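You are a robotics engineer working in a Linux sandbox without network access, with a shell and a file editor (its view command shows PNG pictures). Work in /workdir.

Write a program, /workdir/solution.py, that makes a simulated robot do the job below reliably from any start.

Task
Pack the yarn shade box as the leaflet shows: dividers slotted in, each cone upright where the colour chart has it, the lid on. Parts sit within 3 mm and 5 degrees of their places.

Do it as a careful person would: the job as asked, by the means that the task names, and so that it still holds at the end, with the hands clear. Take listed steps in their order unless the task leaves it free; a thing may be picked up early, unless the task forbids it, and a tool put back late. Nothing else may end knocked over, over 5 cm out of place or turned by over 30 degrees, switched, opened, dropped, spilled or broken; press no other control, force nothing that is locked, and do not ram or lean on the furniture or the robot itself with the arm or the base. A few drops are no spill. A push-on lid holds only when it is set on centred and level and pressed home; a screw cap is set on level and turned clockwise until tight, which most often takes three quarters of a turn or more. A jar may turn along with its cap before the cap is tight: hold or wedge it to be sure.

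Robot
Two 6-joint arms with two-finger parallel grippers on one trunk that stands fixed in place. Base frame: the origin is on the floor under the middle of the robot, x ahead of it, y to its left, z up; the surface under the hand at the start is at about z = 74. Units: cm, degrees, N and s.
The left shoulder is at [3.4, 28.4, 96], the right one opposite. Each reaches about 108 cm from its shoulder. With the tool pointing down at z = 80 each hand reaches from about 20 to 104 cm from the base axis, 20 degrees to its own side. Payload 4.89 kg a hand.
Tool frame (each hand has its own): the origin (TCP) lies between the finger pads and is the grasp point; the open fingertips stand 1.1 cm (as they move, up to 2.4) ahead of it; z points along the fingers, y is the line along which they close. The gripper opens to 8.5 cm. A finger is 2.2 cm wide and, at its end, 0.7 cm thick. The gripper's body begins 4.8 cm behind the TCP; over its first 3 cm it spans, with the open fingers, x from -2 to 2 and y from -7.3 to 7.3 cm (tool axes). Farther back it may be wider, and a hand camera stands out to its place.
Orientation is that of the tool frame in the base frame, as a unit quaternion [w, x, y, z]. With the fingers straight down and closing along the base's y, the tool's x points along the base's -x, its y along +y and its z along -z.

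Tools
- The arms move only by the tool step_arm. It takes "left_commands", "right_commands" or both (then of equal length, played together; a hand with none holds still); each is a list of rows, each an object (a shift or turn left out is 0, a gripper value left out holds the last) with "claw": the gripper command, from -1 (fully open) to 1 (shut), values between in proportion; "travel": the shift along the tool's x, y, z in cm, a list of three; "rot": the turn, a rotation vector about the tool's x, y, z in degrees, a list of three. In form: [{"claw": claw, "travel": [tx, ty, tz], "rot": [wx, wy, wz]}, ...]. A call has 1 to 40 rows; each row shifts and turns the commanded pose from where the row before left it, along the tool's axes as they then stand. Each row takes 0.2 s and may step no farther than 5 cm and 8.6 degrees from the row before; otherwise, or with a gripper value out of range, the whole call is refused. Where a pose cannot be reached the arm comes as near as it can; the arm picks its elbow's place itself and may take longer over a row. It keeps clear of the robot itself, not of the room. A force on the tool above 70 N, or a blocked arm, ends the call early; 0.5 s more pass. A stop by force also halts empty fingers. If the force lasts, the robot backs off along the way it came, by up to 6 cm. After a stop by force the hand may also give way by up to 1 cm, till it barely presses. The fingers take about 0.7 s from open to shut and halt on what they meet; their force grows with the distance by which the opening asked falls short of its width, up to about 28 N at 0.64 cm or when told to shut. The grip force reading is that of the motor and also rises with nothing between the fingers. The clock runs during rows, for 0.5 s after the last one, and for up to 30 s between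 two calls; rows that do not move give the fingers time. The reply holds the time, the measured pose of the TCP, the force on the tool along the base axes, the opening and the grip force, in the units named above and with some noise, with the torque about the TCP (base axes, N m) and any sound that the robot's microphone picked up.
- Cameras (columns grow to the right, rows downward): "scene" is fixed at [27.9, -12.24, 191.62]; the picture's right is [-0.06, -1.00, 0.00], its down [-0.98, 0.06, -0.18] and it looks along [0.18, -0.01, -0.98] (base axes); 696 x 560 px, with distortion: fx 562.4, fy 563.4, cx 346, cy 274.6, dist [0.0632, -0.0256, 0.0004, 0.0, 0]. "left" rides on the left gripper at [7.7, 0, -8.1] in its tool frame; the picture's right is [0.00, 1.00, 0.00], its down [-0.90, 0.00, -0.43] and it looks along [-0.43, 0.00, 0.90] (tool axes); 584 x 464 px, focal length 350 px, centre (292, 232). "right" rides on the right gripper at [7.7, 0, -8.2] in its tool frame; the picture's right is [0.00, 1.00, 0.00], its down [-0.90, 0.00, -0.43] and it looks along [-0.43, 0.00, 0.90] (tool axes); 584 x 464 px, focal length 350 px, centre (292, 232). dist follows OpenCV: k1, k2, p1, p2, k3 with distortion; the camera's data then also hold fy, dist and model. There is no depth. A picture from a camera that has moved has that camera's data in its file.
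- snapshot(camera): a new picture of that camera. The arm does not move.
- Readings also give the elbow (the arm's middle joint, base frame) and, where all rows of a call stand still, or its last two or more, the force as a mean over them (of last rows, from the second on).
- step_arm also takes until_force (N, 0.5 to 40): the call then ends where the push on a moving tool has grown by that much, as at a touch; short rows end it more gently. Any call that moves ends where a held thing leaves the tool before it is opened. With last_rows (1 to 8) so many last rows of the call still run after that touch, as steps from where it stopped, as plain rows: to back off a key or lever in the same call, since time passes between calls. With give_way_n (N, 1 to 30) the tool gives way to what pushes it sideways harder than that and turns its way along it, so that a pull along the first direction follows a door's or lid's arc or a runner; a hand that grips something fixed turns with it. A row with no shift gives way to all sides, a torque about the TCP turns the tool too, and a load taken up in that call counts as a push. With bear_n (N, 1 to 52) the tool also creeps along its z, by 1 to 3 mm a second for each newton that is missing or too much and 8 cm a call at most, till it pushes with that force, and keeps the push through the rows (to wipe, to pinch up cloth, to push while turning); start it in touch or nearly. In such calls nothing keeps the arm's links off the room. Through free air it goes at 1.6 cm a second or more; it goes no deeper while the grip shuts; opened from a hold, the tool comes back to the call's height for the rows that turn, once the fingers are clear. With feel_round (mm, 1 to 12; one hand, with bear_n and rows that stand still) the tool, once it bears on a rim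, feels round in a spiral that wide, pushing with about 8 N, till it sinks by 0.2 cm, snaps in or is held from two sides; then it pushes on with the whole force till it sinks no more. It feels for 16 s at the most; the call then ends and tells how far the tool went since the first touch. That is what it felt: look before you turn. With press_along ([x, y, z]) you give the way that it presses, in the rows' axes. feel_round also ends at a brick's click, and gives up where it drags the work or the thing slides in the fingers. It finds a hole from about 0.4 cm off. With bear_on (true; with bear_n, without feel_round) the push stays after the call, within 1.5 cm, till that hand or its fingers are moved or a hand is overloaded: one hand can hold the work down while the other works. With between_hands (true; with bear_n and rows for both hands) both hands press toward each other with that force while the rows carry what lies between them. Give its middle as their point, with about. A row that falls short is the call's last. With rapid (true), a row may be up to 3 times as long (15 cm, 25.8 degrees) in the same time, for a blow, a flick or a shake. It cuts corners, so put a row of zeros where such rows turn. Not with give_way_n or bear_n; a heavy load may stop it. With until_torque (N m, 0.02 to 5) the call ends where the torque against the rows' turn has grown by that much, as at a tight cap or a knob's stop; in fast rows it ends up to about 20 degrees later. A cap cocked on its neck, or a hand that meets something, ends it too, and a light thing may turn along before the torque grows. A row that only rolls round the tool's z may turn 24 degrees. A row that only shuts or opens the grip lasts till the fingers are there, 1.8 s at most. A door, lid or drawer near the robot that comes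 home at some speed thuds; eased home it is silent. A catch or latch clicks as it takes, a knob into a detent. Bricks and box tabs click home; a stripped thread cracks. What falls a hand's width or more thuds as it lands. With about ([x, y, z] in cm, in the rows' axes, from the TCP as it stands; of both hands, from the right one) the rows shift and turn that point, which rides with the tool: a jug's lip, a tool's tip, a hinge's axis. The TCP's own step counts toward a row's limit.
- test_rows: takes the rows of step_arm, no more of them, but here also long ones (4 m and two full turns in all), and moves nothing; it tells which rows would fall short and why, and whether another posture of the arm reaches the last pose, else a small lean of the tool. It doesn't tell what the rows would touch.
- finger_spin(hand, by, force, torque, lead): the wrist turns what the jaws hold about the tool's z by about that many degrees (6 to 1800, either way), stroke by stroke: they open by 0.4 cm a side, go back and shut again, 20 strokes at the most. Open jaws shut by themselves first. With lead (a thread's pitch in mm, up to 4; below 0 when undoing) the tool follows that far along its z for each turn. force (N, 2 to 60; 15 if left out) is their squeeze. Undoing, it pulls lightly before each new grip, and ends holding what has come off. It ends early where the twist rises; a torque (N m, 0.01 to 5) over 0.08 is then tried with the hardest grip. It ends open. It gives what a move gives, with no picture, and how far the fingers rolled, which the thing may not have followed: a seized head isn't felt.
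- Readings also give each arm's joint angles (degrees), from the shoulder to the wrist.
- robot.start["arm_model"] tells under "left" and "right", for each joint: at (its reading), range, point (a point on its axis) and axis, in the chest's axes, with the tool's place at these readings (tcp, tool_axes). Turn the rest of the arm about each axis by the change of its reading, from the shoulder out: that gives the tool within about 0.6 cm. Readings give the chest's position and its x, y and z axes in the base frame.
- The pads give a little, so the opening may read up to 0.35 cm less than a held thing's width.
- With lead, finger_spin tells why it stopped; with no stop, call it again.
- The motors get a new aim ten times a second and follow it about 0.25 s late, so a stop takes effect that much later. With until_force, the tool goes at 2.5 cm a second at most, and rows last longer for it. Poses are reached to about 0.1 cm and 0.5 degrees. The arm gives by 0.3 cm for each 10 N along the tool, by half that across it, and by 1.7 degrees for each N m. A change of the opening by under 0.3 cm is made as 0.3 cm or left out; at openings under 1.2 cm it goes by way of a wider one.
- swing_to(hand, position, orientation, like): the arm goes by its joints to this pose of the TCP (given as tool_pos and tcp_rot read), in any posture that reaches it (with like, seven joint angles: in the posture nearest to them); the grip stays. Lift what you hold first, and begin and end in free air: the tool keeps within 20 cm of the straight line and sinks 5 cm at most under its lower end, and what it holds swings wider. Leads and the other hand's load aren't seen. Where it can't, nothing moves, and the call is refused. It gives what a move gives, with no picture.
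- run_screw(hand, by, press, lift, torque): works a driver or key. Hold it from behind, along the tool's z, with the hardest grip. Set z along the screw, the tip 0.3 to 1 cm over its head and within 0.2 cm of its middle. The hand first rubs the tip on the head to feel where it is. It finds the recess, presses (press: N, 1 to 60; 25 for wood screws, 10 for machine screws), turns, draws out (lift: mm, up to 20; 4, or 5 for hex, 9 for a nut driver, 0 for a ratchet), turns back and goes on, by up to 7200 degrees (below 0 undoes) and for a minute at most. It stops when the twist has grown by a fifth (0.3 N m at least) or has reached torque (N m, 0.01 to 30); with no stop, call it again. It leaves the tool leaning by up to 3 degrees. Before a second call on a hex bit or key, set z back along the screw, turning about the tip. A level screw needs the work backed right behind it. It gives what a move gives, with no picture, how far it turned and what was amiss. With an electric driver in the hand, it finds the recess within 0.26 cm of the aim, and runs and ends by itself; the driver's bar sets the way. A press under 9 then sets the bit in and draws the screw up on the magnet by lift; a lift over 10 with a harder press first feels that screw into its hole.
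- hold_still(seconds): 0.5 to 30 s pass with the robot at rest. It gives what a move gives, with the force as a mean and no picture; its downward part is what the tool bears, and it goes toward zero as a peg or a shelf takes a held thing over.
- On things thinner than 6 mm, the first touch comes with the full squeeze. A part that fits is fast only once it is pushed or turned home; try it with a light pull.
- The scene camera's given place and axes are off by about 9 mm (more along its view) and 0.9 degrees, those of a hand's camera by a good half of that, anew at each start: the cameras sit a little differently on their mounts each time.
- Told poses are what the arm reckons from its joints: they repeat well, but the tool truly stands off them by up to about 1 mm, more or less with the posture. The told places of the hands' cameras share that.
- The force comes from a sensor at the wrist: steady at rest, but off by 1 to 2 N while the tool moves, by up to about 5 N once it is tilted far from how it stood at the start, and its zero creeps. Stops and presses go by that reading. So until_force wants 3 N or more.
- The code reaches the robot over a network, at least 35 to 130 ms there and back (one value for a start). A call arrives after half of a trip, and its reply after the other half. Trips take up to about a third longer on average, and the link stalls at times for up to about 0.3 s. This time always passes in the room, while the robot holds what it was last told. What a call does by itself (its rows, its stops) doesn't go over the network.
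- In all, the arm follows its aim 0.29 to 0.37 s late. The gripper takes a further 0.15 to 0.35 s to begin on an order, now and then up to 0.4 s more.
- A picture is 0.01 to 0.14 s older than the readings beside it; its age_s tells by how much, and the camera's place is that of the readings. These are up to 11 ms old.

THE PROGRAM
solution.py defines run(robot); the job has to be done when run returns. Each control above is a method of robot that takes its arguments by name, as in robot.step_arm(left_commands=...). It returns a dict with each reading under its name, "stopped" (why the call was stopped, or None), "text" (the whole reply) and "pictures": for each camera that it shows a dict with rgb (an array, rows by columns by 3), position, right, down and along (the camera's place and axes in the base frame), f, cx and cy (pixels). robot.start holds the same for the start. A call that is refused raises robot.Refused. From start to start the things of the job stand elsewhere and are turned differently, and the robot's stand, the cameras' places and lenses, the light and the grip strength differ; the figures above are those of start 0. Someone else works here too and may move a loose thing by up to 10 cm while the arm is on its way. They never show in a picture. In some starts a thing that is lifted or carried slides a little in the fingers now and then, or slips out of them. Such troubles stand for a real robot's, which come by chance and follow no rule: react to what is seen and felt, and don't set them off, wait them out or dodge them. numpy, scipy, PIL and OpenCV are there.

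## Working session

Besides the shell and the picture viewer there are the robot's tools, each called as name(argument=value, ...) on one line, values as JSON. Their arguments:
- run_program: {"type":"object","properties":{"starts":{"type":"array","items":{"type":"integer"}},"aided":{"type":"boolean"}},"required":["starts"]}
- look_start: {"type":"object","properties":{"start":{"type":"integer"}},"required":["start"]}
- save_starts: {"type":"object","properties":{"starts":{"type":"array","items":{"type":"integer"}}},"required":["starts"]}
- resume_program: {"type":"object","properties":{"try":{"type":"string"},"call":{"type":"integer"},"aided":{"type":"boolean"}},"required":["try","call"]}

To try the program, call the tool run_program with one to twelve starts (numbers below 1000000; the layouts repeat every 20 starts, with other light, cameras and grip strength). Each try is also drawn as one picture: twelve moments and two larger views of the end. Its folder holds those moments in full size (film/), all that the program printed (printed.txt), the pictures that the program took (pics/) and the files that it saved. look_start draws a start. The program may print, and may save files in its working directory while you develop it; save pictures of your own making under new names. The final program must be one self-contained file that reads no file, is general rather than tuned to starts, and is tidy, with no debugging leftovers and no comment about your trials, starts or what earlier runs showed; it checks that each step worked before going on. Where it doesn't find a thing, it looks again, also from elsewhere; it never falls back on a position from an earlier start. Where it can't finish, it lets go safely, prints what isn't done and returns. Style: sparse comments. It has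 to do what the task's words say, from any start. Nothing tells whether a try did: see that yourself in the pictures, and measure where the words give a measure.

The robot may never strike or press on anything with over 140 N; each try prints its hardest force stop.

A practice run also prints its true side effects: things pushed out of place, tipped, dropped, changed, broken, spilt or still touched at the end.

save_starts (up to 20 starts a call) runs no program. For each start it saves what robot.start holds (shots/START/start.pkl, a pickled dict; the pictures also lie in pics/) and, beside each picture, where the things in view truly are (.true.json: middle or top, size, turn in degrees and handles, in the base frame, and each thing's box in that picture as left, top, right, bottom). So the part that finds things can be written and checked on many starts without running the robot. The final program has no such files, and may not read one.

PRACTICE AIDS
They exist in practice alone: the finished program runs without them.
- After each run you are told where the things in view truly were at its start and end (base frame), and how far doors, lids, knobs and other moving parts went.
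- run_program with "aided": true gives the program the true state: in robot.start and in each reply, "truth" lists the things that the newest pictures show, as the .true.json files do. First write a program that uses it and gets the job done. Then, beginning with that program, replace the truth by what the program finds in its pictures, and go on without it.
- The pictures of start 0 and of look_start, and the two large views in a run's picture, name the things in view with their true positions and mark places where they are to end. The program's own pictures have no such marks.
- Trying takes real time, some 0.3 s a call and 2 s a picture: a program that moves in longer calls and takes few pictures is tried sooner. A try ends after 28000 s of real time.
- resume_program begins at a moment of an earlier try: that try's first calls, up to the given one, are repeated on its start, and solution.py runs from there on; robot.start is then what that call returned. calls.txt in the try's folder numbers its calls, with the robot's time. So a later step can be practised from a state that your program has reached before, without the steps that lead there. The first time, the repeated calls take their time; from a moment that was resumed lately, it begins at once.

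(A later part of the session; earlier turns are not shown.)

```bash
cd /workdir; cat src/c_view.py src/d_find.py
```

```text
class View:
    """A picture of a hand camera, with the geometry to measure in it."""

    def __init__(self, picture, arm):
        self.arm, self.opening = arm, arm.opening
        axes = np.array([picture[k] for k in ("right", "down", "along")]).T
        self.tool = Pose(arm.pose.p, axes @ CAMERA_AXES.T)
        self.told = Pose(self.tool(CAMERA_PLACE), axes)
        self.rgb = cv2.GaussianBlur(np.asarray(picture["rgb"], np.float32), (0, 0), 0.7)
        self.grey = self.rgb @ np.float32([0.55, 0.3, 0.15])
        self.f, self.centre = picture["f"], np.array([picture["cx"], picture["cy"]]) - 0.5
        self.camera = self.told.nudged(arm.mount)
        self.clear = np.zeros(self.grey.shape, np.uint8)
        self.clear[4:-4, 4:-4] = 1
        self.hide_fingers()

    def hide_fingers(self):
        tip, gap = fingertip(self.opening), self.opening / 2
        grow = 0.1 if self.arm.mount.any() else 0.5
        for side in (-1, 1):
            for sections in (((1.1, gap, gap + 0.7, tip), (1.1, gap, gap + 0.8, tip - 3.8)),
                             ((0.8, gap + 0.5, gap + 1.3, tip - 0.8), (1.5, gap, gap + 2.0, tip - 4.2)),
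                             ((1.5, gap + 0.2, gap + 1.8, tip - 4.0), (1.9, gap + 0.2, gap + 5.5, tip - 6.3))):
                corners = [(s * (x + grow), side * y, z + grow) for x, near, far, z in sections
                           for s in (-1, 1) for y in (near - grow, far + grow)]
                self.hide(self.tool(corners))

    def hide(self, corners):
        pixels = np.clip(self.project(corners), -3000, 3000).astype(np.int32)
        cv2.fillConvexPoly(self.clear, cv2.convexHull(pixels), 0)

    def without(self, things):
        """A copy in which these things count as hidden."""
        view = copy(self)
        view.clear = self.clear.copy()
        for thing in things:
            for piece in thing.pieces:
                view.hide(thing.pose(piece.corners))
        return view

    def project(self, points):
        q = (np.asarray(points) - self.camera.p) @ self.camera.R
        return q[..., :2] / np.maximum(q[..., 2:], 0.01) * self.f + self.centre

    def ray(self, pixels):
        q = (np.asarray(pixels) - self.centre) / self.f
        return np.concatenate([q, np.ones_like(q[..., :1])], -1) @ self.camera.R.T

    def on_plane(self, pixels, z):
        ray = self.ray(pixels)
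        return self.camera.p + ray * ((z - self.camera.p[2]) / np.minimum(ray[..., 2:], -1e-3))

    def sample(self, image, pixels):
        shape = pixels.shape[:-1]
        grid = np.clip(pixels, -9, 9999).astype(np.float32).reshape(-1, shape[-1], 2)
        return cv2.remap(image, grid, None, cv2.INTER_LINEAR).reshape(shape + image.shape[2:])

    def colours(self, points):
        """The colours at the points, and which of them can be seen."""
        pixels = self.project(points)
        return self.sample(self.rgb, pixels), self.sample(self.clear, pixels) > 0

    def edges(self, points, along, toward, reach, coloured=False):
        """Seeks each model edge within reach pixels; the bright side lies in the toward direction."""
        pixels = self.project(points)
        tangent = unit(self.project(points + 0.05 * along) - pixels)
        normal = tangent[:, ::-1] * [1, -1]
        normal *= np.sign(((self.project(points + 0.05 * toward) - pixels) * normal).sum(1))[:, None]
        offsets = np.arange(-reach - 1.5, reach + 1.6, 0.5)
        line = pixels[:, None] + offsets[:, None] * normal[:, None]
        image = self.rgb if coloured else self.grey
        profile = sum(self.sample(image, line + k * tangent[:, None]) for k in (-1.5, 0, 1.5)) / 3
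        slope = profile[:, 4:] - profile[:, :-4]
        if coloured:
            slope = np.linalg.norm(slope, axis=2)
        offsets, rows = offsets[2:-2], np.arange(len(points))
        peaks = (slope[:, 1:-1] >= slope[:, :-2]) & (slope[:, 1:-1] >= slope[:, 2:])
        best = (slope[:, 1:-1] * peaks * (1 - 0.5 * np.abs(offsets[1:-1]) / reach)).argmax(1)
        a, b, c = (slope[rows, best + k] for k in range(3))
        shift = offsets[best + 1] + np.clip(0.25 * (a - c) / np.minimum(a - 2 * b + c, -1e-6), -0.3, 0.3)
        found = pixels + shift[:, None] * normal
        visible = (self.sample(self.clear, pixels) > 0) & (self.sample(self.clear, found) > 0)
        return found, normal, visible, visible & peaks[rows, best] & (b > 7)


def segments(*lines, spacing=0.45):
    """Edge points from (start, end, toward the bright side)."""
    parts = []
    for start, end, toward in lines:
        start, end = np.array(start, float), np.array(end, float)
        points = np.linspace(start, end, max(2, int(np.linalg.norm(end - start) / spacing) + 1))
        parts.append([points, np.tile(unit(end - start), (len(points), 1)), np.tile(toward, (len(points), 1))])
    return np.concatenate(parts, axis=1)


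def rectangle(half, z, inward=1, margin=0.5):
    a, b = half
    return segments(*[((margin - a, s * b, z), (a - margin, s * b, z), -s * inward * Y) for s in (-1, 1)],
                    *[((s * a, margin - b, z), (s * a, b - margin, z), -s * inward * X) for s in (-1, 1)])


def circle(radius, z, count=32):
    angle = np.arange(count) * 2 * np.pi / count
    out = np.c_[np.cos(angle), np.sin(angle), 0 * angle]
    return np.array([radius * out + z * Z, np.cross(Z, out), -out])


def placed(model, pose):
    return pose(model[0]), model[1] @ pose.R.T, model[2] @ pose.R.T


def fit(views, model, pose, slack, reaches=(6, 3, 2), coloured=False):
    """Fits a model's edges to the views; slack is how far each of the pose's six values may go.

    The model may be a function of view and pose. Returns the pose and the share of visible edge that agrees.
    """
    slack = np.array(slack, float)
    free, x = slack > 0, np.zeros(6)

    def errors(values):
        x[free] = values
        now = pose.nudged(x)
        return np.concatenate([((view.project(now(edges[0])) - found) * normal).sum(1)[good]
                               for view, edges, (found, normal, _, good) in zip(views, models, seen)])

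    for reach in reaches:
        models = [model(view, pose.nudged(x)) if callable(model) else model for view in views]
        seen = [view.edges(*placed(edges, pose.nudged(x)), reach, coloured) for view, edges in zip(views, models)]
        if sum(s[3].sum() for s in seen) < 8:
            return pose, 0.0
        solved = least_squares(lambda v: np.r_[errors(v), 0.5 * v / slack[free]], x[free],
                               loss="cauchy", f_scale=reach / 4, x_scale=1.0, max_nfev=15, ftol=1e-4)
        agreeing = (np.abs(errors(solved.x)) < 1.0).sum()
    return pose.nudged(x), agreeing / sum(s[2].sum() for s in seen)


def plan_view(view, centre, radius, z, cell, yaw=0.0):
    """Points of a square grid on a level plane: columns along the yaw's x, rows along its y."""
    ticks = np.arange(-radius, radius + cell / 2, cell)
    R = turn(yaw * Z)
    points = np.r_[centre[:2], z] + ticks[None, :, None] * R[:, 0] + ticks[:, None, None] * R[:, 1]
    return points, view.project(points)


def offset(image, rows, columns):
    return np.roll(image, (-int(round(rows)), -int(round(columns))), (0, 1))


def ridges(grey, clear, gap):
    """How clearly each cell lies on a bright strip that runs along the rows, and where that is known."""
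    light = cv2.blur(np.log(grey + 12), (3, 1))
    known = clear * offset(clear, gap, 0) * offset(clear, -gap, 0)
    rise = light - np.maximum(offset(light, gap, 0), offset(light, -gap, 0))
    return np.clip(rise / 0.15, 0, 1) * known, known


def run_mean(image, length):
    return cv2.blur(image, (int(length) | 1, 1), borderType=cv2.BORDER_CONSTANT)


RIM_EDGES = np.concatenate([rectangle(OUTER, RIM), rectangle(INNER, RIM, -1)], axis=1)
LID_EDGES = np.concatenate([rectangle(LID, LID_HEIGHT), circle(KNOB_R, KNOB_TOP)], axis=1)
LEVEL = (3, 3, 0, 0, 0, 10)


def card_edges(length):
    """The top face of a divider, whose frame lies in the middle of that face."""
    end = length / 2 - 0.5
    return segments(*[((-end, s * CARD / 2, 0), (end, s * CARD / 2, 0), -s * Y) for s in (-1, 1)])


def held_edge(view, card):
    """The top edge of a held divider that faces away from the camera, before the fingers."""
    side = -np.sign(card.inverse()(view.camera.p)[1])
    return segments(((-1.4, side * CARD / 2, 0), (-7.6, side * CARD / 2, 0), -side * Y), spacing=0.15)


def card_shift(view, card, length, search=1.5):
    """How far along itself a divider lies off the pose, by its ends and notches; None if they don't show."""
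    marks = [(-length / 2, 1), (length / 2, -1)]
    if length == LONG:
        marks += [(n * PITCH + s * 0.32, s) for n in (-1, 0, 1) for s in (-1, 1)]
    step = 0.04
    along = np.arange(-length / 2 - search - 1, length / 2 + search + 1, step)
    pixels = view.project(card(along[None, :, None] * X + np.array([-0.06, 0, 0.06])[:, None, None] * Y))
    light = np.log(view.sample(view.grey, pixels).mean(0) + 12)
    slope = np.gradient(gaussian_filter1d(light, 2.5)) / step
    slope *= minimum_filter1d(view.sample(view.clear, pixels).min(0), 13)
    shifts = np.arange(-search, search, step)
    curves = np.array([sign * np.interp(at + shifts, along, slope) for at, sign in marks])
    best = np.clip(curves, -1, 1.5).sum(0).argmax()
    near = np.abs(shifts - shifts[best]) < 0.25
    weights = [np.maximum(c[near] - c[near].max() / 2, 0) for c in curves if c[near].max() > 0.3]
    if len(weights) < (2 if length == LONG else 1):
        return None
    return float(np.mean([w @ shifts[near] / w.sum() for w in weights]))


def fit_card(view, card, length, reach=5):
    """Refines the pose of a standing divider; None if it is not there."""
    card, share = fit([view], card_edges(length), card, (0, 3, 0, 0, 0, 5), (reach, 3, 2))
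    shift = card_shift(view, card, length)
    return card @ Pose(shift * X) if share > 0.5 and shift is not None else None


def find_box(view, centre, radius):
    """The box's pose up to a half turn, or None."""
    cell, z, best = 0.3, view.arm.table + RIM, []
    a, b = (np.array(OUTER) + INNER) / 2 / cell
    for yaw in np.arange(0, 90, 2.0):
        points, pixels = plan_view(view, centre, radius + 16, z, cell, yaw)
        grey, clear = view.sample(view.grey, pixels), np.float32(view.sample(view.clear, pixels))
        maps = ridges(grey, clear, 2), ridges(grey.T.copy(), clear.T.copy(), 2)
        for quarter in (0, 1):
            scores, weights = [], []
            for way, (length, away) in enumerate(((a, b), (b, a))):
                for store, image in zip((scores, weights), maps[way ^ quarter]):
                    mean = run_mean(image, 2 * length)
                    store += [offset(mean, s * away, 0).T if way ^ quarter else offset(mean, s * away, 0)
                              for s in (-1, 1)]
            total = sum(scores) / (sum(weights) + 0.8)
            at = np.unravel_index(total.argmax(), total.shape)
            best.append((total[at], flat(points[at] - RIM * Z, yaw + 90 * quarter)))
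    slack = (3, 3, 0.2, 0.2, 0.2, 10) if view.arm.mount.any() else (3, 3, 1, 1, 1, 10)
    fits = [fit([view], RIM_EDGES, pose, slack) for _, pose in sorted(best, key=lambda c: -c[0])[:3]]
    pose, share = max(fits, key=lambda f: f[1])
    return level(pose, view.arm.table) if share > 0.6 and sum(walls_seen(view, pose)) >= 3 else None


def level(box, table):
    return flat(np.r_[box(RIM * Z)[:2], table], box.yaw)


def walls_seen(view, box):
    """How many of the box's short and of its long walls show their rim where the pose has it."""
    points, along, toward = placed(RIM_EDGES, box)
    found, normal, _, good = view.edges(points, along, toward, 2)
    good &= np.abs(((view.project(points) - found) * normal).sum(1)) < 1.3
    return [sum((good & (side * RIM_EDGES[0][:, k] > INNER[k] - 0.1)).sum() >= 16 for side in (-1, 1))
            for k in (0, 1)]


def calibrate(arm, views, box):
    """Finds the camera's true seat on the hand, and the table's height, from several views of the box."""
    x = np.r_[arm.mount, np.zeros(4)]

    def apply(values):
        for view in views:
            view.camera = view.told.nudged(values[:6])
        return box.nudged(np.r_[values[6:9], 0, 0, values[9]])

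    def errors(values):
        points = apply(values)(RIM_EDGES[0])
        return np.concatenate([((view.project(points) - found) * normal).sum(1)[good]
                               for view, (found, normal, _, good) in zip(views, seen)])

    for reach in (14, 7, 3, 2):
        model = placed(RIM_EDGES, apply(x))
        seen = [view.edges(*model, reach) for view in views]
        x = least_squares(lambda v: np.r_[errors(v), v[:6], 10 * v[8]], x, loss="soft_l1", f_scale=0.3).x
    agreeing = (np.abs(errors(x)) < 1).sum() / sum(s[2].sum() for s in seen)
    return x[:6], apply(x), agreeing


def label_evidence(view, box):
    """Positive if the label is seen on the -y wall or is missing from the +y wall, else negative."""
    evidence = 0.0
    eye = box.inverse()(view.camera.p)
    for side in (-1, 1):
        if (side * eye[1] - OUTER[1]) / eye[2] > 0.2:
            points = [(x, side * OUTER[1], z) for x in np.linspace(-5.5, 5.5, 23) for z in (1.6, 3.5)]
            rgb, seen = view.colours(box(points))
            if seen.sum() > 25:
                red = rgb[seen, 0] > 1.6 * rgb[seen, 1:].max(1)
                evidence -= side * (2 * red.mean() - 1)
    return evidence


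def find_cards(view, centre, radius):
    """The dividers that stand in the rack, as (length, pose)."""
    cell, found = 0.15, []
    for yaw in np.arange(0, 180, 1.5):
        points, pixels = plan_view(view, centre, radius + 12, view.arm.table + RACK_TOP, cell, yaw)
        ridge, known = ridges(view.sample(view.grey, pixels), np.float32(view.sample(view.clear, pixels)), 3)
        for length in (LONG, SHORT):
            score = length * run_mean(ridge - 0.5 * known, length / cell)
            for _ in range(6):
                row, column = np.unravel_index(score.argmax(), score.shape)
                if score[row, column] < 0.27 * length:
                    break
                found.append((score[row, column], length, flat(points[row, column], yaw)))
                score[max(row - 8, 0):row + 9, max(column - 80, 0):column + 81] = 0
    cards, tried = [], []
    for _, length, pose in sorted(found, key=lambda c: -c[0]):
        if not any(np.all(np.abs(other.inverse()(pose.p)[:2]) < (12, 1.5)) for other in tried):
            tried.append(pose)
            pose = fit_card(view, pose, length)
            if pose and view.colours(pose([length / 2 * X, -length / 2 * X]))[1].all():
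                cards.append((length, pose))
    return cards


def find_lid(view, centre, radius, z):
    """The pose of the level lid whose lower edge is at height z, or None."""
    for knob in find_discs(view, centre, radius, z + KNOB_TOP, KNOB_R):
        poses = [flat(knob - KNOB_TOP * Z, yaw) for yaw in range(0, 180, 2)]
        pose = max(poses, key=lambda pose: view.edges(*placed(LID_EDGES, pose), 2, True)[3].sum())
        pose, share = fit([view], LID_EDGES, pose, LEVEL, (3, 2), coloured=True)
        if share > 0.6:
            return pose
    return None


def find_discs(view, centre, radius, z, size):
    """Middles of tan discs of that radius at height z: the cones' cores or the lid's knob."""
    cell = size / 7
    points, pixels = plan_view(view, centre, radius + 2 * size, z, cell)
    colour = cv2.GaussianBlur(np.log(view.sample(view.rgb, pixels) + 10), (0, 0), 0.8)
    middle = cv2.blur(colour, (5, 5))
    score = np.zeros(colour.shape[:2], np.float32)
    for x, y, _ in circle(1, 0, 16)[0]:
        inside, outside = (np.linalg.norm(offset(colour, r * y, r * x) - middle, axis=2) for r in (4.8, 9.2))
        score += (np.minimum(outside / 0.25, 1) - np.minimum(inside / 0.2, 1.5)) / 16
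    warm, yellow = middle[..., 0] - middle[..., 1], middle[..., 1] - middle[..., 2]
    score *= (warm > 0.05) & (warm < 0.42) & (yellow > 0.1) & (yellow < 0.62) & (view.sample(view.clear, pixels) > 0)
    peaks = (score > 0.4) & (score == cv2.dilate(score, np.ones((15, 15), np.uint8)))
    discs = []
    for point in points[peaks]:
        pose, share = fit([view], circle(size, 0), Pose(point), (1, 1, 0, 0, 0, 0), (3, 2), coloured=True)
        if share > 0.6 and view.colours(pose(circle(size, 0)[0]))[1].mean() > 0.7:
            discs.append(pose.p)
    return discs


def shade_of(view, top):
    """The yarn's colour on the shoulder of an upright cone, relative to its core, which is lit alike."""
    ring = top + circle(1.17, SHOULDER - CONE_HEIGHT)[0]
    apart = np.linalg.norm(view.on_plane(view.project(ring), top[2]) - top, axis=1)
    toward = (ring - top)[:, :2] @ (view.camera.p - top)[:2]
    rgb, seen = view.colours(ring)
    use = seen & (apart > CORE_R + 0.25) & (toward >= np.median(toward))
    if use.sum() < 4:
        return None
    core = np.median(view.colours(top + circle(0.4, 0, 12)[0])[0], axis=0)
    return np.log((np.median(rgb[use], axis=0) + 0.15 * core.mean()) / (core + 0.15 * core.mean()))


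def outline(eye, top, bottom):
    """The outline of a frustum about z, seen from the eye; its ends are given as (radius, z)."""
    upper, lower = circle(*top), circle(*bottom)
    normal = np.cross(upper[1], upper[0] - lower[0])
    front = ((eye - upper[0]) * normal).sum(1) > 0
    parts = [upper[:, front != (eye[2] > top[1])], lower[:, front != (eye[2] < bottom[1])]]
    flare = (bottom[0] - top[0]) / (top[1] - bottom[1])
    cosine = (top[0] + flare * (top[1] - eye[2])) / max(np.hypot(*eye[:2]), 1e-6)
    for side in (-1, 1) if abs(cosine) < 1 else ():
        out = turn((bearing(eye) + side * np.degrees(np.arccos(cosine))) * Z) @ X
        parts.append(segments((top[0] * out + top[1] * Z, bottom[0] * out + bottom[1] * Z, -out), spacing=0.3))
    return np.concatenate(parts, axis=1)


def cone_edges(view, cone, depth):
    """The outlines of a cone's core and yarn, down to that depth below its top, where its frame lies."""
    eye, step = cone.inverse()(view.camera.p), SHOULDER - CONE_HEIGHT
    parts = [outline(eye, (CORE_R, 0), (CORE_R, step)), outline(eye, (SHOULDER_R, step), (HEM_R, HEM - CONE_HEIGHT))]
    near, far = (0, 1) if eye[2] > step else (1, 0)
    hull = cv2.convexHull(np.float32(view.project(cone(parts[near][0]))))
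    parts[far] = parts[far][:, [cv2.pointPolygonTest(hull, tuple(pixel), True) < -2
                                for pixel in view.project(cone(parts[far][0]))]]
    edges = np.concatenate(parts, axis=1)
    return edges[:, edges[0][:, 2] >= -depth]
```

```bash
cd /workdir; cat src/e_things.py src/f_search.py src/g_grip.py
```

```text
class Slab:
    def __init__(self, half, low, high, paint=NAVY, middle=(0, 0)):
        self.low, self.high = np.r_[np.subtract(middle, half), low], np.r_[np.add(middle, half), high]
        self.corners = np.array(list(product(*zip(self.low, self.high))))
        self.paint = paint

    def skin(self, spacing):
        """Rows of surface point, normal times area, paint."""
        size, rows = self.high - self.low, []
        counts = np.ceil(size / spacing)
        ticks = [low + (np.arange(n) + 0.5) * s / n for low, s, n in zip(self.low, size, counts)]
        for axis, (sign, end) in product(range(3), ((-1, self.low), (1, self.high))):
            points = list(product(*ticks[:axis], [end[axis]], *ticks[axis + 1:]))
            normal = sign * np.eye(3)[axis] * size.prod() / size[axis] / len(points)
            rows += [[*point, *normal, self.paint] for point in points]
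        return np.array(rows)


class Lathe:
    def __init__(self, *profile):
        """The profile runs from the top to the bottom as (radius, z, paint up to there)."""
        self.profile = np.array(profile, float)
        self.corners = np.concatenate([circle(r, z, 12)[0] for r, z, _ in profile])
        self.paint = int(profile[len(profile) // 2][2])

    def skin(self, spacing):
        rows = []
        for start, end in zip(self.profile, self.profile[1:]):
            rings = int(np.ceil(np.linalg.norm((end - start)[:2]) / spacing))
            dr, dz, _ = (end - start) / rings
            for ring in np.arange(rings) + 0.5:
                radius = start[0] + ring * dr
                points, _, inward = circle(radius, start[1] + ring * dz, int(2 * np.pi * radius / spacing) + 2)
                normals = (dr * Z + dz * inward) * 2 * np.pi * radius / len(points)
                rows.append(np.c_[points, normals, np.full(len(points), end[2])])
        return np.concatenate(rows)


class Thing:
    """A rigid thing with its last known pose; sure tells whether it is still taken to be there."""

    def __init__(self, name, *pieces):
        self.name, self.pieces = name, pieces
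        self.pose, self.sure, self.packed = None, False, False
        self.points = self.skin(0.4)[:, :3]
        self.middle = (self.points.min(0) + self.points.max(0)) / 2

    def skin(self, spacing):
        return np.concatenate([piece.skin(spacing) for piece in self.pieces])

    def seen_at(self, pose):
        self.pose, self.sure = pose, True

    @property
    def centre(self):
        return self.pose(self.middle)

    @property
    def standing(self):
        return self.pose.R[2, 2] > 1 - 1e-9


def new_box():
    half, middle = np.subtract(OUTER, INNER) / 2, np.add(OUTER, INNER) / 2
    walls = [Slab((half[0], OUTER[1]), FLOOR, RIM, CREAM, (s * middle[0], 0)) for s in (-1, 1)]
    walls += [Slab((OUTER[0], half[1]), FLOOR, RIM, CREAM, (0, s * middle[1])) for s in (-1, 1)]
    return Thing("box", *walls, Slab(BASE, 0, FLOOR))


# The tool's pose in a part's frame before and after the fingers shut; press is a further way to feel forward.
Grip = namedtuple("Grip", "start seat width cost press")


def grip_at(tips, width, cost, skew=0.0, press=0.0):
    """A grip by the pose of the shut fingertips. With skew, shutting turns the part by that angle."""
    ahead = fingertip(width)
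    return Grip((tips @ Pose(R=turn(skew * X))).backed(ahead), tips.backed(ahead), width, cost, press)


def grips_from_above(lowest, width, yaws, tilts):
    """Grips on something round, with the fingertips no lower than that."""
    return [grip_at(Pose((lowest + 1.1 * np.sin(np.radians(abs(tilt)))) * Z, tool_axes(yaw, tilt)), width, abs(tilt) / 20)
            for yaw, tilt in product(yaws, tilts)]


class Part(Thing):
    """A thing to pack. Each kind gives its grips, its edges in any posture and its crown, the edges from above.

    slack is its freedom when it stands, play the slope of its x and y axes that still counts as standing,
    and grain the spacing of the surface points by which it is searched for.
    """
    spins = (0, 180)

    def righted(self, views, pose):
        return pose

    def stood(self, pose):
        return flat(pose.p, pose.yaw) if pose.R[2, 2] > 0 and np.all(np.abs(pose.R[2, :2]) < self.play) else pose


class Card(Part):
    """A divider. Its frame lies in the middle of its top edge, x along it."""
    slack, play, grain = (0, 3, 0, 0, 0, 5), (0.022, 0.18), 1.2
    upturned = Pose(-CARD_HEIGHT * Z, turn(180 * X))

    def __init__(self, length):
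        name = "long divider" if length == LONG else "short divider"
        super().__init__(name, Slab((length / 2, CARD / 2), -CARD_HEIGHT, 0, CREAM))
        self.length = length
        self.grips = [*self.face_grips(), *self.edge_grips()]

    def face_grips(self):
        end, middle = self.length / 2, 0 if self.length == LONG else -0.7
        for yaw, tilt, depth, x in product((0, 180), (0, -20, 20, -38, 38), (2.1, 1.2, 0.6),
                                           (0, -end / 2, end / 2, 2 - end, end - 1)):
            tips = Pose().spun(yaw) @ Pose((middle + x, 0, -depth), tool_axes(0, tilt))
            for skew in (0, -20, 20):
                cost = 2.1 - depth + abs(skew) / 10 + 3 * bool(tilt or x) + abs(x) / 10
                yield grip_at(tips, CARD, cost, skew)
                yield grip_at(self.upturned @ tips, CARD, cost + 8, skew)

    def edge_grips(self):
        end = self.length / 2 - 1.3
        for face, yaw, roll, x in product((-90, 90), (0, 180), (0, -25, 25), (-5.5, 5.5, -end, end, 0)):
            sine, cosine = np.sin(np.radians(abs(roll))), np.cos(np.radians(roll))
            tips = Pose((x, 0, -CARD_HEIGHT / 2), turn(face * X)) @ Pose(R=tool_axes(yaw, 0, roll))
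            cost = 5 + abs(roll) / 12 + abs(x) / 20 + 3 * (x == 0)
            yield grip_at(tips.backed(0.1 - sine * CARD_HEIGHT / 2), CARD_HEIGHT * cosine, cost, press=0.9)

    def crown(self, view, pose):
        return card_edges(self.length)

    def edges(self, view, pose):
        """The face toward the camera and, on a standing divider, the far side of its upper edge."""
        near = np.copysign(CARD / 2, pose.inverse()(view.camera.p)[1])
        face = Pose((0, near, -CARD_HEIGHT / 2), turn(90 * X))
        edges = np.array(placed(rectangle((self.length / 2, CARD_HEIGHT / 2), 0), face))
        if abs(pose.R[2, 2]) < 0.6:
            return edges
        end, z = self.length / 2 - 0.5, 0 if pose.R[2, 2] > 0 else -CARD_HEIGHT
        return np.concatenate([edges, segments(((-end, -near, z), (end, -near, z), near * Y))], axis=1)

    def turns(self, rng, count):
        roll = rng.choice([0, 60, 90, 90, 120], count) + rng.normal(0, 8, count)
        return Rotation.from_euler("ZYX", np.c_[rng.uniform(0, 180, count), rng.normal(0, 9, count), roll], True)

    def righted(self, views, pose):
        """Tells the top edge from the bottom edge by the notches."""
        places, depth = ((-1, 0, 1), -0.9) if self.length == LONG else ((-0.5, 0.5), 0.9 - CARD_HEIGHT)
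        points = np.array([[(n * PITCH + x, 0, depth + z) for x in np.linspace(-0.9, 0.9, 19)]
                           for n in places for z in (-0.4, 0, 0.4)])

        def notches(pose):
            total = 0.0
            for view in views:
                rgb, seen = view.colours(pose(points))
                light = np.log(rgb + 10)
                odd = np.linalg.norm(light - light[:, [0]], axis=2), np.linalg.norm(light - light[:, [-1]], axis=2)
                total += np.minimum(np.minimum(*odd)[:, 5:-5].max(1), 0.5) @ seen.all(1)
            return total

        return max(pose, pose @ self.upturned, key=notches)


class Cone(Part):
    """A cone of yarn. Its frame lies on top of its core."""
    slack, play, grain = (1, 1, 0, 0, 0, 0), (0.08, 0.08), 0.8
    spins = range(0, 360, 15)
    grips = grips_from_above(-2.1, 3.05, spins, range(-32, 33, 8))
    grips += [grip_at(Pose(-4.6 * Z, tool_axes(spin, tilt)).backed(-1), 4.0, 5 + abs(abs(tilt) - 90) / 15)
              for spin, tilt in product(spins, (-180, -150, -120, -90, -60, 60, 90, 120, 150))]

    def __init__(self, shade):
        step, foot = SHOULDER - CONE_HEIGHT, 0.35 - CONE_HEIGHT
        super().__init__(NAMES[shade] + " cone", Lathe(
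            (0, 0, TAN), (CORE_R, 0, TAN), (CORE_R, step, TAN), (SHOULDER_R, step, shade),
            (HEM_R, HEM - CONE_HEIGHT, shade), (FOOT_R, foot, shade), (FOOT_R, -CONE_HEIGHT, TAN),
            (0, -CONE_HEIGHT, TAN)))
        self.shade = shade
        self.place = Pose(((shade % 4 - 1.5) * PITCH, (1 - shade // 4) * PITCH, FLOOR + CONE_HEIGHT))

    def crown(self, view, pose):
        boxed = pose.p[2] > view.arm.table + CONE_HEIGHT + FLOOR / 2
        return cone_edges(view, pose, FLOOR + CONE_HEIGHT - RIM if boxed else CONE_HEIGHT)

    def edges(self, view, pose):
        return cone_edges(view, pose, CONE_HEIGHT)

    def turns(self, rng, count):
        return Rotation.from_quat(rng.normal(size=(count, 4)))


class Lid(Part):
    """Its frame lies in the middle of its lower edge."""
    slack, play, grain = LEVEL, (0.02, 0.026), 2.2
    grips = grips_from_above(KNOB_TOP - 1.9, 2 * KNOB_R, (-90, 90), (0, -12, 12))
    place = Pose(FLOOR * Z)

    def __init__(self):
        knob = Lathe((0, KNOB_TOP, TAN), (KNOB_R, KNOB_TOP, TAN), (KNOB_R, LID_HEIGHT, TAN))
        super().__init__("lid", Slab(LID, 0, LID_HEIGHT), knob)

    def edges(self, view, pose):
        return LID_EDGES

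    crown = edges

    def turns(self, rng, count):
        return Rotation.from_euler("ZYX", np.c_[rng.uniform(0, 180, count), rng.normal(0, 12, (count, 2))], True)


def palette_of(views, box):
    """The RGB of every paint in this camera, from the rim and floor of the empty box and the bench around it."""
    def colour(half, z):
        samples = [view.colours(box(rectangle(half, z)[0])) for view in views]
        return np.median(np.concatenate([rgb[seen] for rgb, seen in samples]), axis=0)

    cream = colour(np.add(OUTER, INNER) / 2, RIM)
    return np.array([*PAINTS * cream, colour((5, 3), FLOOR), colour(np.add(BASE, 2.5), 0)])


def likeness(view, paints, others, width):
    """Maps from -1 to 1 of how well each paint explains the picture; other things count as unknown."""
    palette = view.arm.palette
    rgb, floor = view.rgb[::2, ::2], 0.14 * palette[CREAM].mean()
    apart = {}
    for paint in {*paints, CREAM, TAN, NAVY, BENCH}:
        light = np.clip(rgb.sum(2, keepdims=True) / palette[paint].sum(), 0.2, 1.6)
        apart[paint] = np.linalg.norm(np.log((rgb + floor) / (light * palette[paint] + floor)), axis=2)
    rivals = [apart[paint] for paint in apart if paint not in paints]
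    rival = np.minimum(np.min(rivals, axis=0), 0.2)
    maps = {paint: np.float32(np.clip((rival - apart[paint]) / 0.04, -1, 1)) for paint in paints}
    for thing in others if NAVY not in paints else ():
        for piece in thing.pieces:
            mask = np.zeros(rgb.shape[:2], np.uint8)
            pixels = np.clip(view.project(thing.pose(piece.corners)) / 2, -3000, 3000)
            cv2.fillConvexPoly(mask, cv2.convexHull(np.int32(pixels)), 1)
            mask = cv2.dilate(mask, np.ones((3, 3), np.uint8)) > 0
            for paint, image in maps.items() if piece.paint != NAVY else ():
                alike = np.linalg.norm(unit(palette[paint]) - unit(palette[piece.paint])) < 0.07
                image[mask] = np.clip(image[mask], -0.3, 0.1 if alike else 1)
    for paint, image in maps.items():
        image = cv2.GaussianBlur(image * view.clear[::2, ::2], (0, 0), 1.5)
        maps[paint] = image - 2 * np.maximum(cv2.GaussianBlur(image, (0, 0), width), 0)
    return maps


def search(views, part, others, centre, radius, lowest, rng):
    """The likeliest poses of a part near the centre, from the colours of its surface in all views."""
    skin = part.skin(part.grain)
    points, normals, paints = np.float32(skin[:, :3] - part.middle), np.float32(skin[:, 3:6]), skin[:, 6].astype(int)
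    width = np.median(np.ptp(points, axis=0))
    maps = [likeness(view, set(paints), others, 0.4 * width * view.f / np.linalg.norm(view.camera.p - centre))
            for view in views]

    def score(middles, turns):
        R, total = np.float32(turns.as_matrix()), 0.0
        world = points @ R.transpose(0, 2, 1) + np.float32(middles)[:, None]
        for view, images in zip(views, maps):
            toward = np.einsum("ni,nij->nj", unit(view.camera.p - middles), R)
            area, pixels = np.maximum(toward @ normals.T, 0), view.project(world) / 2
            for paint, image in images.items():
                total += (area[:, paints == paint] * view.sample(image, pixels[:, paints == paint])).sum(1)
        astray = np.maximum(np.linalg.norm((middles - centre)[:, :2], axis=1) - radius, 0)
        return total / len(views) - 10 * (np.maximum(lowest - world[..., 2].min(1), 0) + astray)

    cloud = centre + rng.uniform(-1, 1, (60000, 3)) * [radius, radius, 5]
    votes = sum(view.sample(images[part.pieces[0].paint], view.project(cloud.reshape(-1, 100, 3)) / 2).ravel()
                for view, images in zip(views, maps))
    turns = part.turns(rng, 3000)
    anchors = points[rng.integers(len(points), size=3000)] * 0.7
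    middles = cloud[rng.choice(np.argsort(-votes)[:300], 3000)] - turns.apply(anchors)
    values = score(middles, turns)
    reach = np.maximum(np.linalg.norm(np.abs(points).max(0) * (1 - np.eye(3)), axis=1), 2)
    for step, keep in zip(np.geomspace(1.2, 0.1, 24), np.geomspace(200, 8, 24).astype(int)):
        order = distinct(values, middles, turns, step)[:keep]
        brood = np.tile(order, 1000 // keep + 4)
        noise = rng.normal(0, step, (len(brood), 6)) * (rng.random((len(brood), 6)) < 0.5)
        noise[:len(order)] = 0
        middles = middles[brood] + turns[brood].apply(noise[:, :3])
        turns = turns[brood] * Rotation.from_rotvec(noise[:, 3:] / reach)
        values = score(middles, turns).reshape(-1, len(order))
        best = values.argmax(0) * len(order) + np.arange(len(order))
        values, middles, turns = values.max(0), middles[best], turns[best]
    return [(values[i], Pose(middles[i], turns[i].as_matrix()) @ Pose(-part.middle))
            for i in distinct(values, middles, turns, 1.0)]


def distinct(values, middles, turns, cell):
    """Indices from the best value down, without near copies."""
    order = np.argsort(-values)
    keys = np.round(np.c_[middles / (2 * cell), turns.apply(Z) * 1.5][order])
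    return order[np.sort(np.unique(keys, axis=0, return_index=True)[1])]


def unhidden(edges_of, cloud):
    """A model for fit without the edges that lie behind the cloud's points."""
    tree = cKDTree(cloud)

    def model(view, pose):
        edges = edges_of(view, pose)
        points = pose(edges[0])
        rays = points[:, None] + unit(view.camera.p - points)[:, None] * np.arange(0.5, 9, 0.3)[:, None]
        free = tree.query(rays, distance_upper_bound=0.3)[0].min(1) > 0.3
        return edges[:, free] if free.any() else edges
    return model


Plan = namedtuple("Plan", "cost arm part grip opening")


def hand(opening, width):
    """The space that a gripper takes in its tool's frame while it shuts from the opening to the width."""
    tip, gap = fingertip(width), opening / 2
    return [Slab((1.1, gap + 0.75), tip - 1.0, tip), Slab((1.1, gap + 1.4), tip - 2.4, tip - 1.0),
            Slab((1.5, gap + 2.0), tip - 4.2, tip - 2.4), Slab((2.0, max(gap + 3.1, 6)), -7.8, tip - 4.2),
            Slab((4.0, 4.5), -25, -7.8), Slab((2.5, 4.5), -25, -7.0, middle=CAMERA_PLACE[:2])]


def clearance(tool, slabs, cloud, table=-np.inf):
    points = tool.inverse()(cloud)
    gaps = [np.maximum(slab.low - points, points - slab.high).max(1).min(initial=9) for slab in slabs]
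    return min(*gaps, min(tool(slab.corners)[:, 2].min() for slab in slabs) - table)


def span(part, grip):
    """The opening that just admits the part, and the part's points that stand beside the gripper's body."""
    points = grip.start.inverse()(part.points)
    between = (np.abs(points[:, 0]) < 1.4) & (points[:, 2] < fingertip(grip.width) + grip.press)
    return max(2 * np.abs(points[between, 1]).max(initial=0), grip.width), part.points[points[:, 2] < -3]


def hover_for(arm, grasp):
    return grasp.backed(max(7.5, (arm.table + 12.5 - grasp.p[2]) / max(-grasp.R[2, 2], 0.6)))


def plan_grip(arm, part, cloud, spurned):
    """The cheapest reachable grip with room for the hand, or None. Grasps like the spurned ones cost more."""
    cloud = cloud[np.linalg.norm(cloud - part.centre, axis=1) < 12 + np.ptp(part.points[:, 0])]
    options, best = [], None
    for grip in part.grips:
        tool = part.pose @ grip.start
        if tool.lean < 52:
            failed = sum(np.linalg.norm(old.p - tool.p) < 1 and angle_of(old.R.T @ tool.R) < 20 for old in spurned)
            options.append((grip.cost + (tool.lean / 30) ** 2 + arm.twist(tool) / 120 + 2.5 * failed, grip, tool))
    for cost, grip, tool in sorted(options, key=lambda option: option[0]):
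        if best and cost >= best.cost:
            break
        width, beside = span(part, grip)
        obstacles = np.r_[cloud, part.pose(beside)]
        for margin, extra in ((1.6, 0), (0.8, 1)):
            room = clearance(tool, hand(width + margin, grip.width), obstacles, arm.table)
            total = cost + extra + max(1 - room, 0)
            if room > 0.12 and not (best and total >= best.cost) and arm.reaches(tool, hover_for(arm, tool)):
                best = Plan(total, arm, part, grip, width + margin)
    return best


def plan_handover(giver, taker):
    """The giver's pose and the taker's plan for passing the load on so that it can be stood up, or None."""
    part, first, options = giver.load, giver.held.inverse(), []
    body = first(np.concatenate([slab.skin(0.6)[:, :3] for slab in hand(giver.opening + 1.2, giver.opening)]))
    for grip in part.grips:
        a, b = first.R[:, 2], grip.start.R[:, 2]
        apart = np.degrees(np.arccos(np.clip(a @ b, -1, 1)))
        if grip.start.lean < 40 and 50 < apart < 112 and np.allclose(grip.start.R, grip.seat.R):
            up, across = -unit(a + b), giver.sign * unit(b - a)
            middle = Pose((first.p + grip.start.p) / 2, np.c_[np.cross(across, up), across, up]).inverse()
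            twist = abs(tool_angles(middle.R @ grip.start.R)[0])
            options.append((grip.cost + apart / 40 + twist / 200, grip, middle))
    for cost, grip, middle in sorted(options, key=lambda option: option[0])[:60]:
        width, beside = span(part, grip)
        if clearance(grip.start, hand(width + 1.6, grip.width), np.r_[body, beside]) > 0.4:
            for yaw, x in product((0, -25, 25), (54, 46, 62)):
                pose = flat((x, 0, giver.table + 17), yaw) @ middle
                grasp = pose @ grip.start
                if giver.reaches(pose @ first) and taker.reaches(grasp, hover_for(taker, grasp)):
                    return pose @ first, Plan(cost, taker, part, grip, width + 1.6)
    return None


def rim_in_sight(tool, box):
    """How many rim points of the short or of the long walls, whichever are fewer, the hand's camera would show."""
    q = (tool @ Pose(CAMERA_PLACE, CAMERA_AXES)).inverse()(box(RIM_EDGES[0]))
    column, row = (q[:, :2] / q[:, 2:]).T
    seen = (np.abs(column) < 0.78) & (row > -0.62) & (row < 0.2) & ((np.abs(column) > 0.2) | (row < -0.2))
    long = np.abs(RIM_EDGES[1][:, 0]) > 0.5
    return min(seen[long].sum(), seen[~long].sum())
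```

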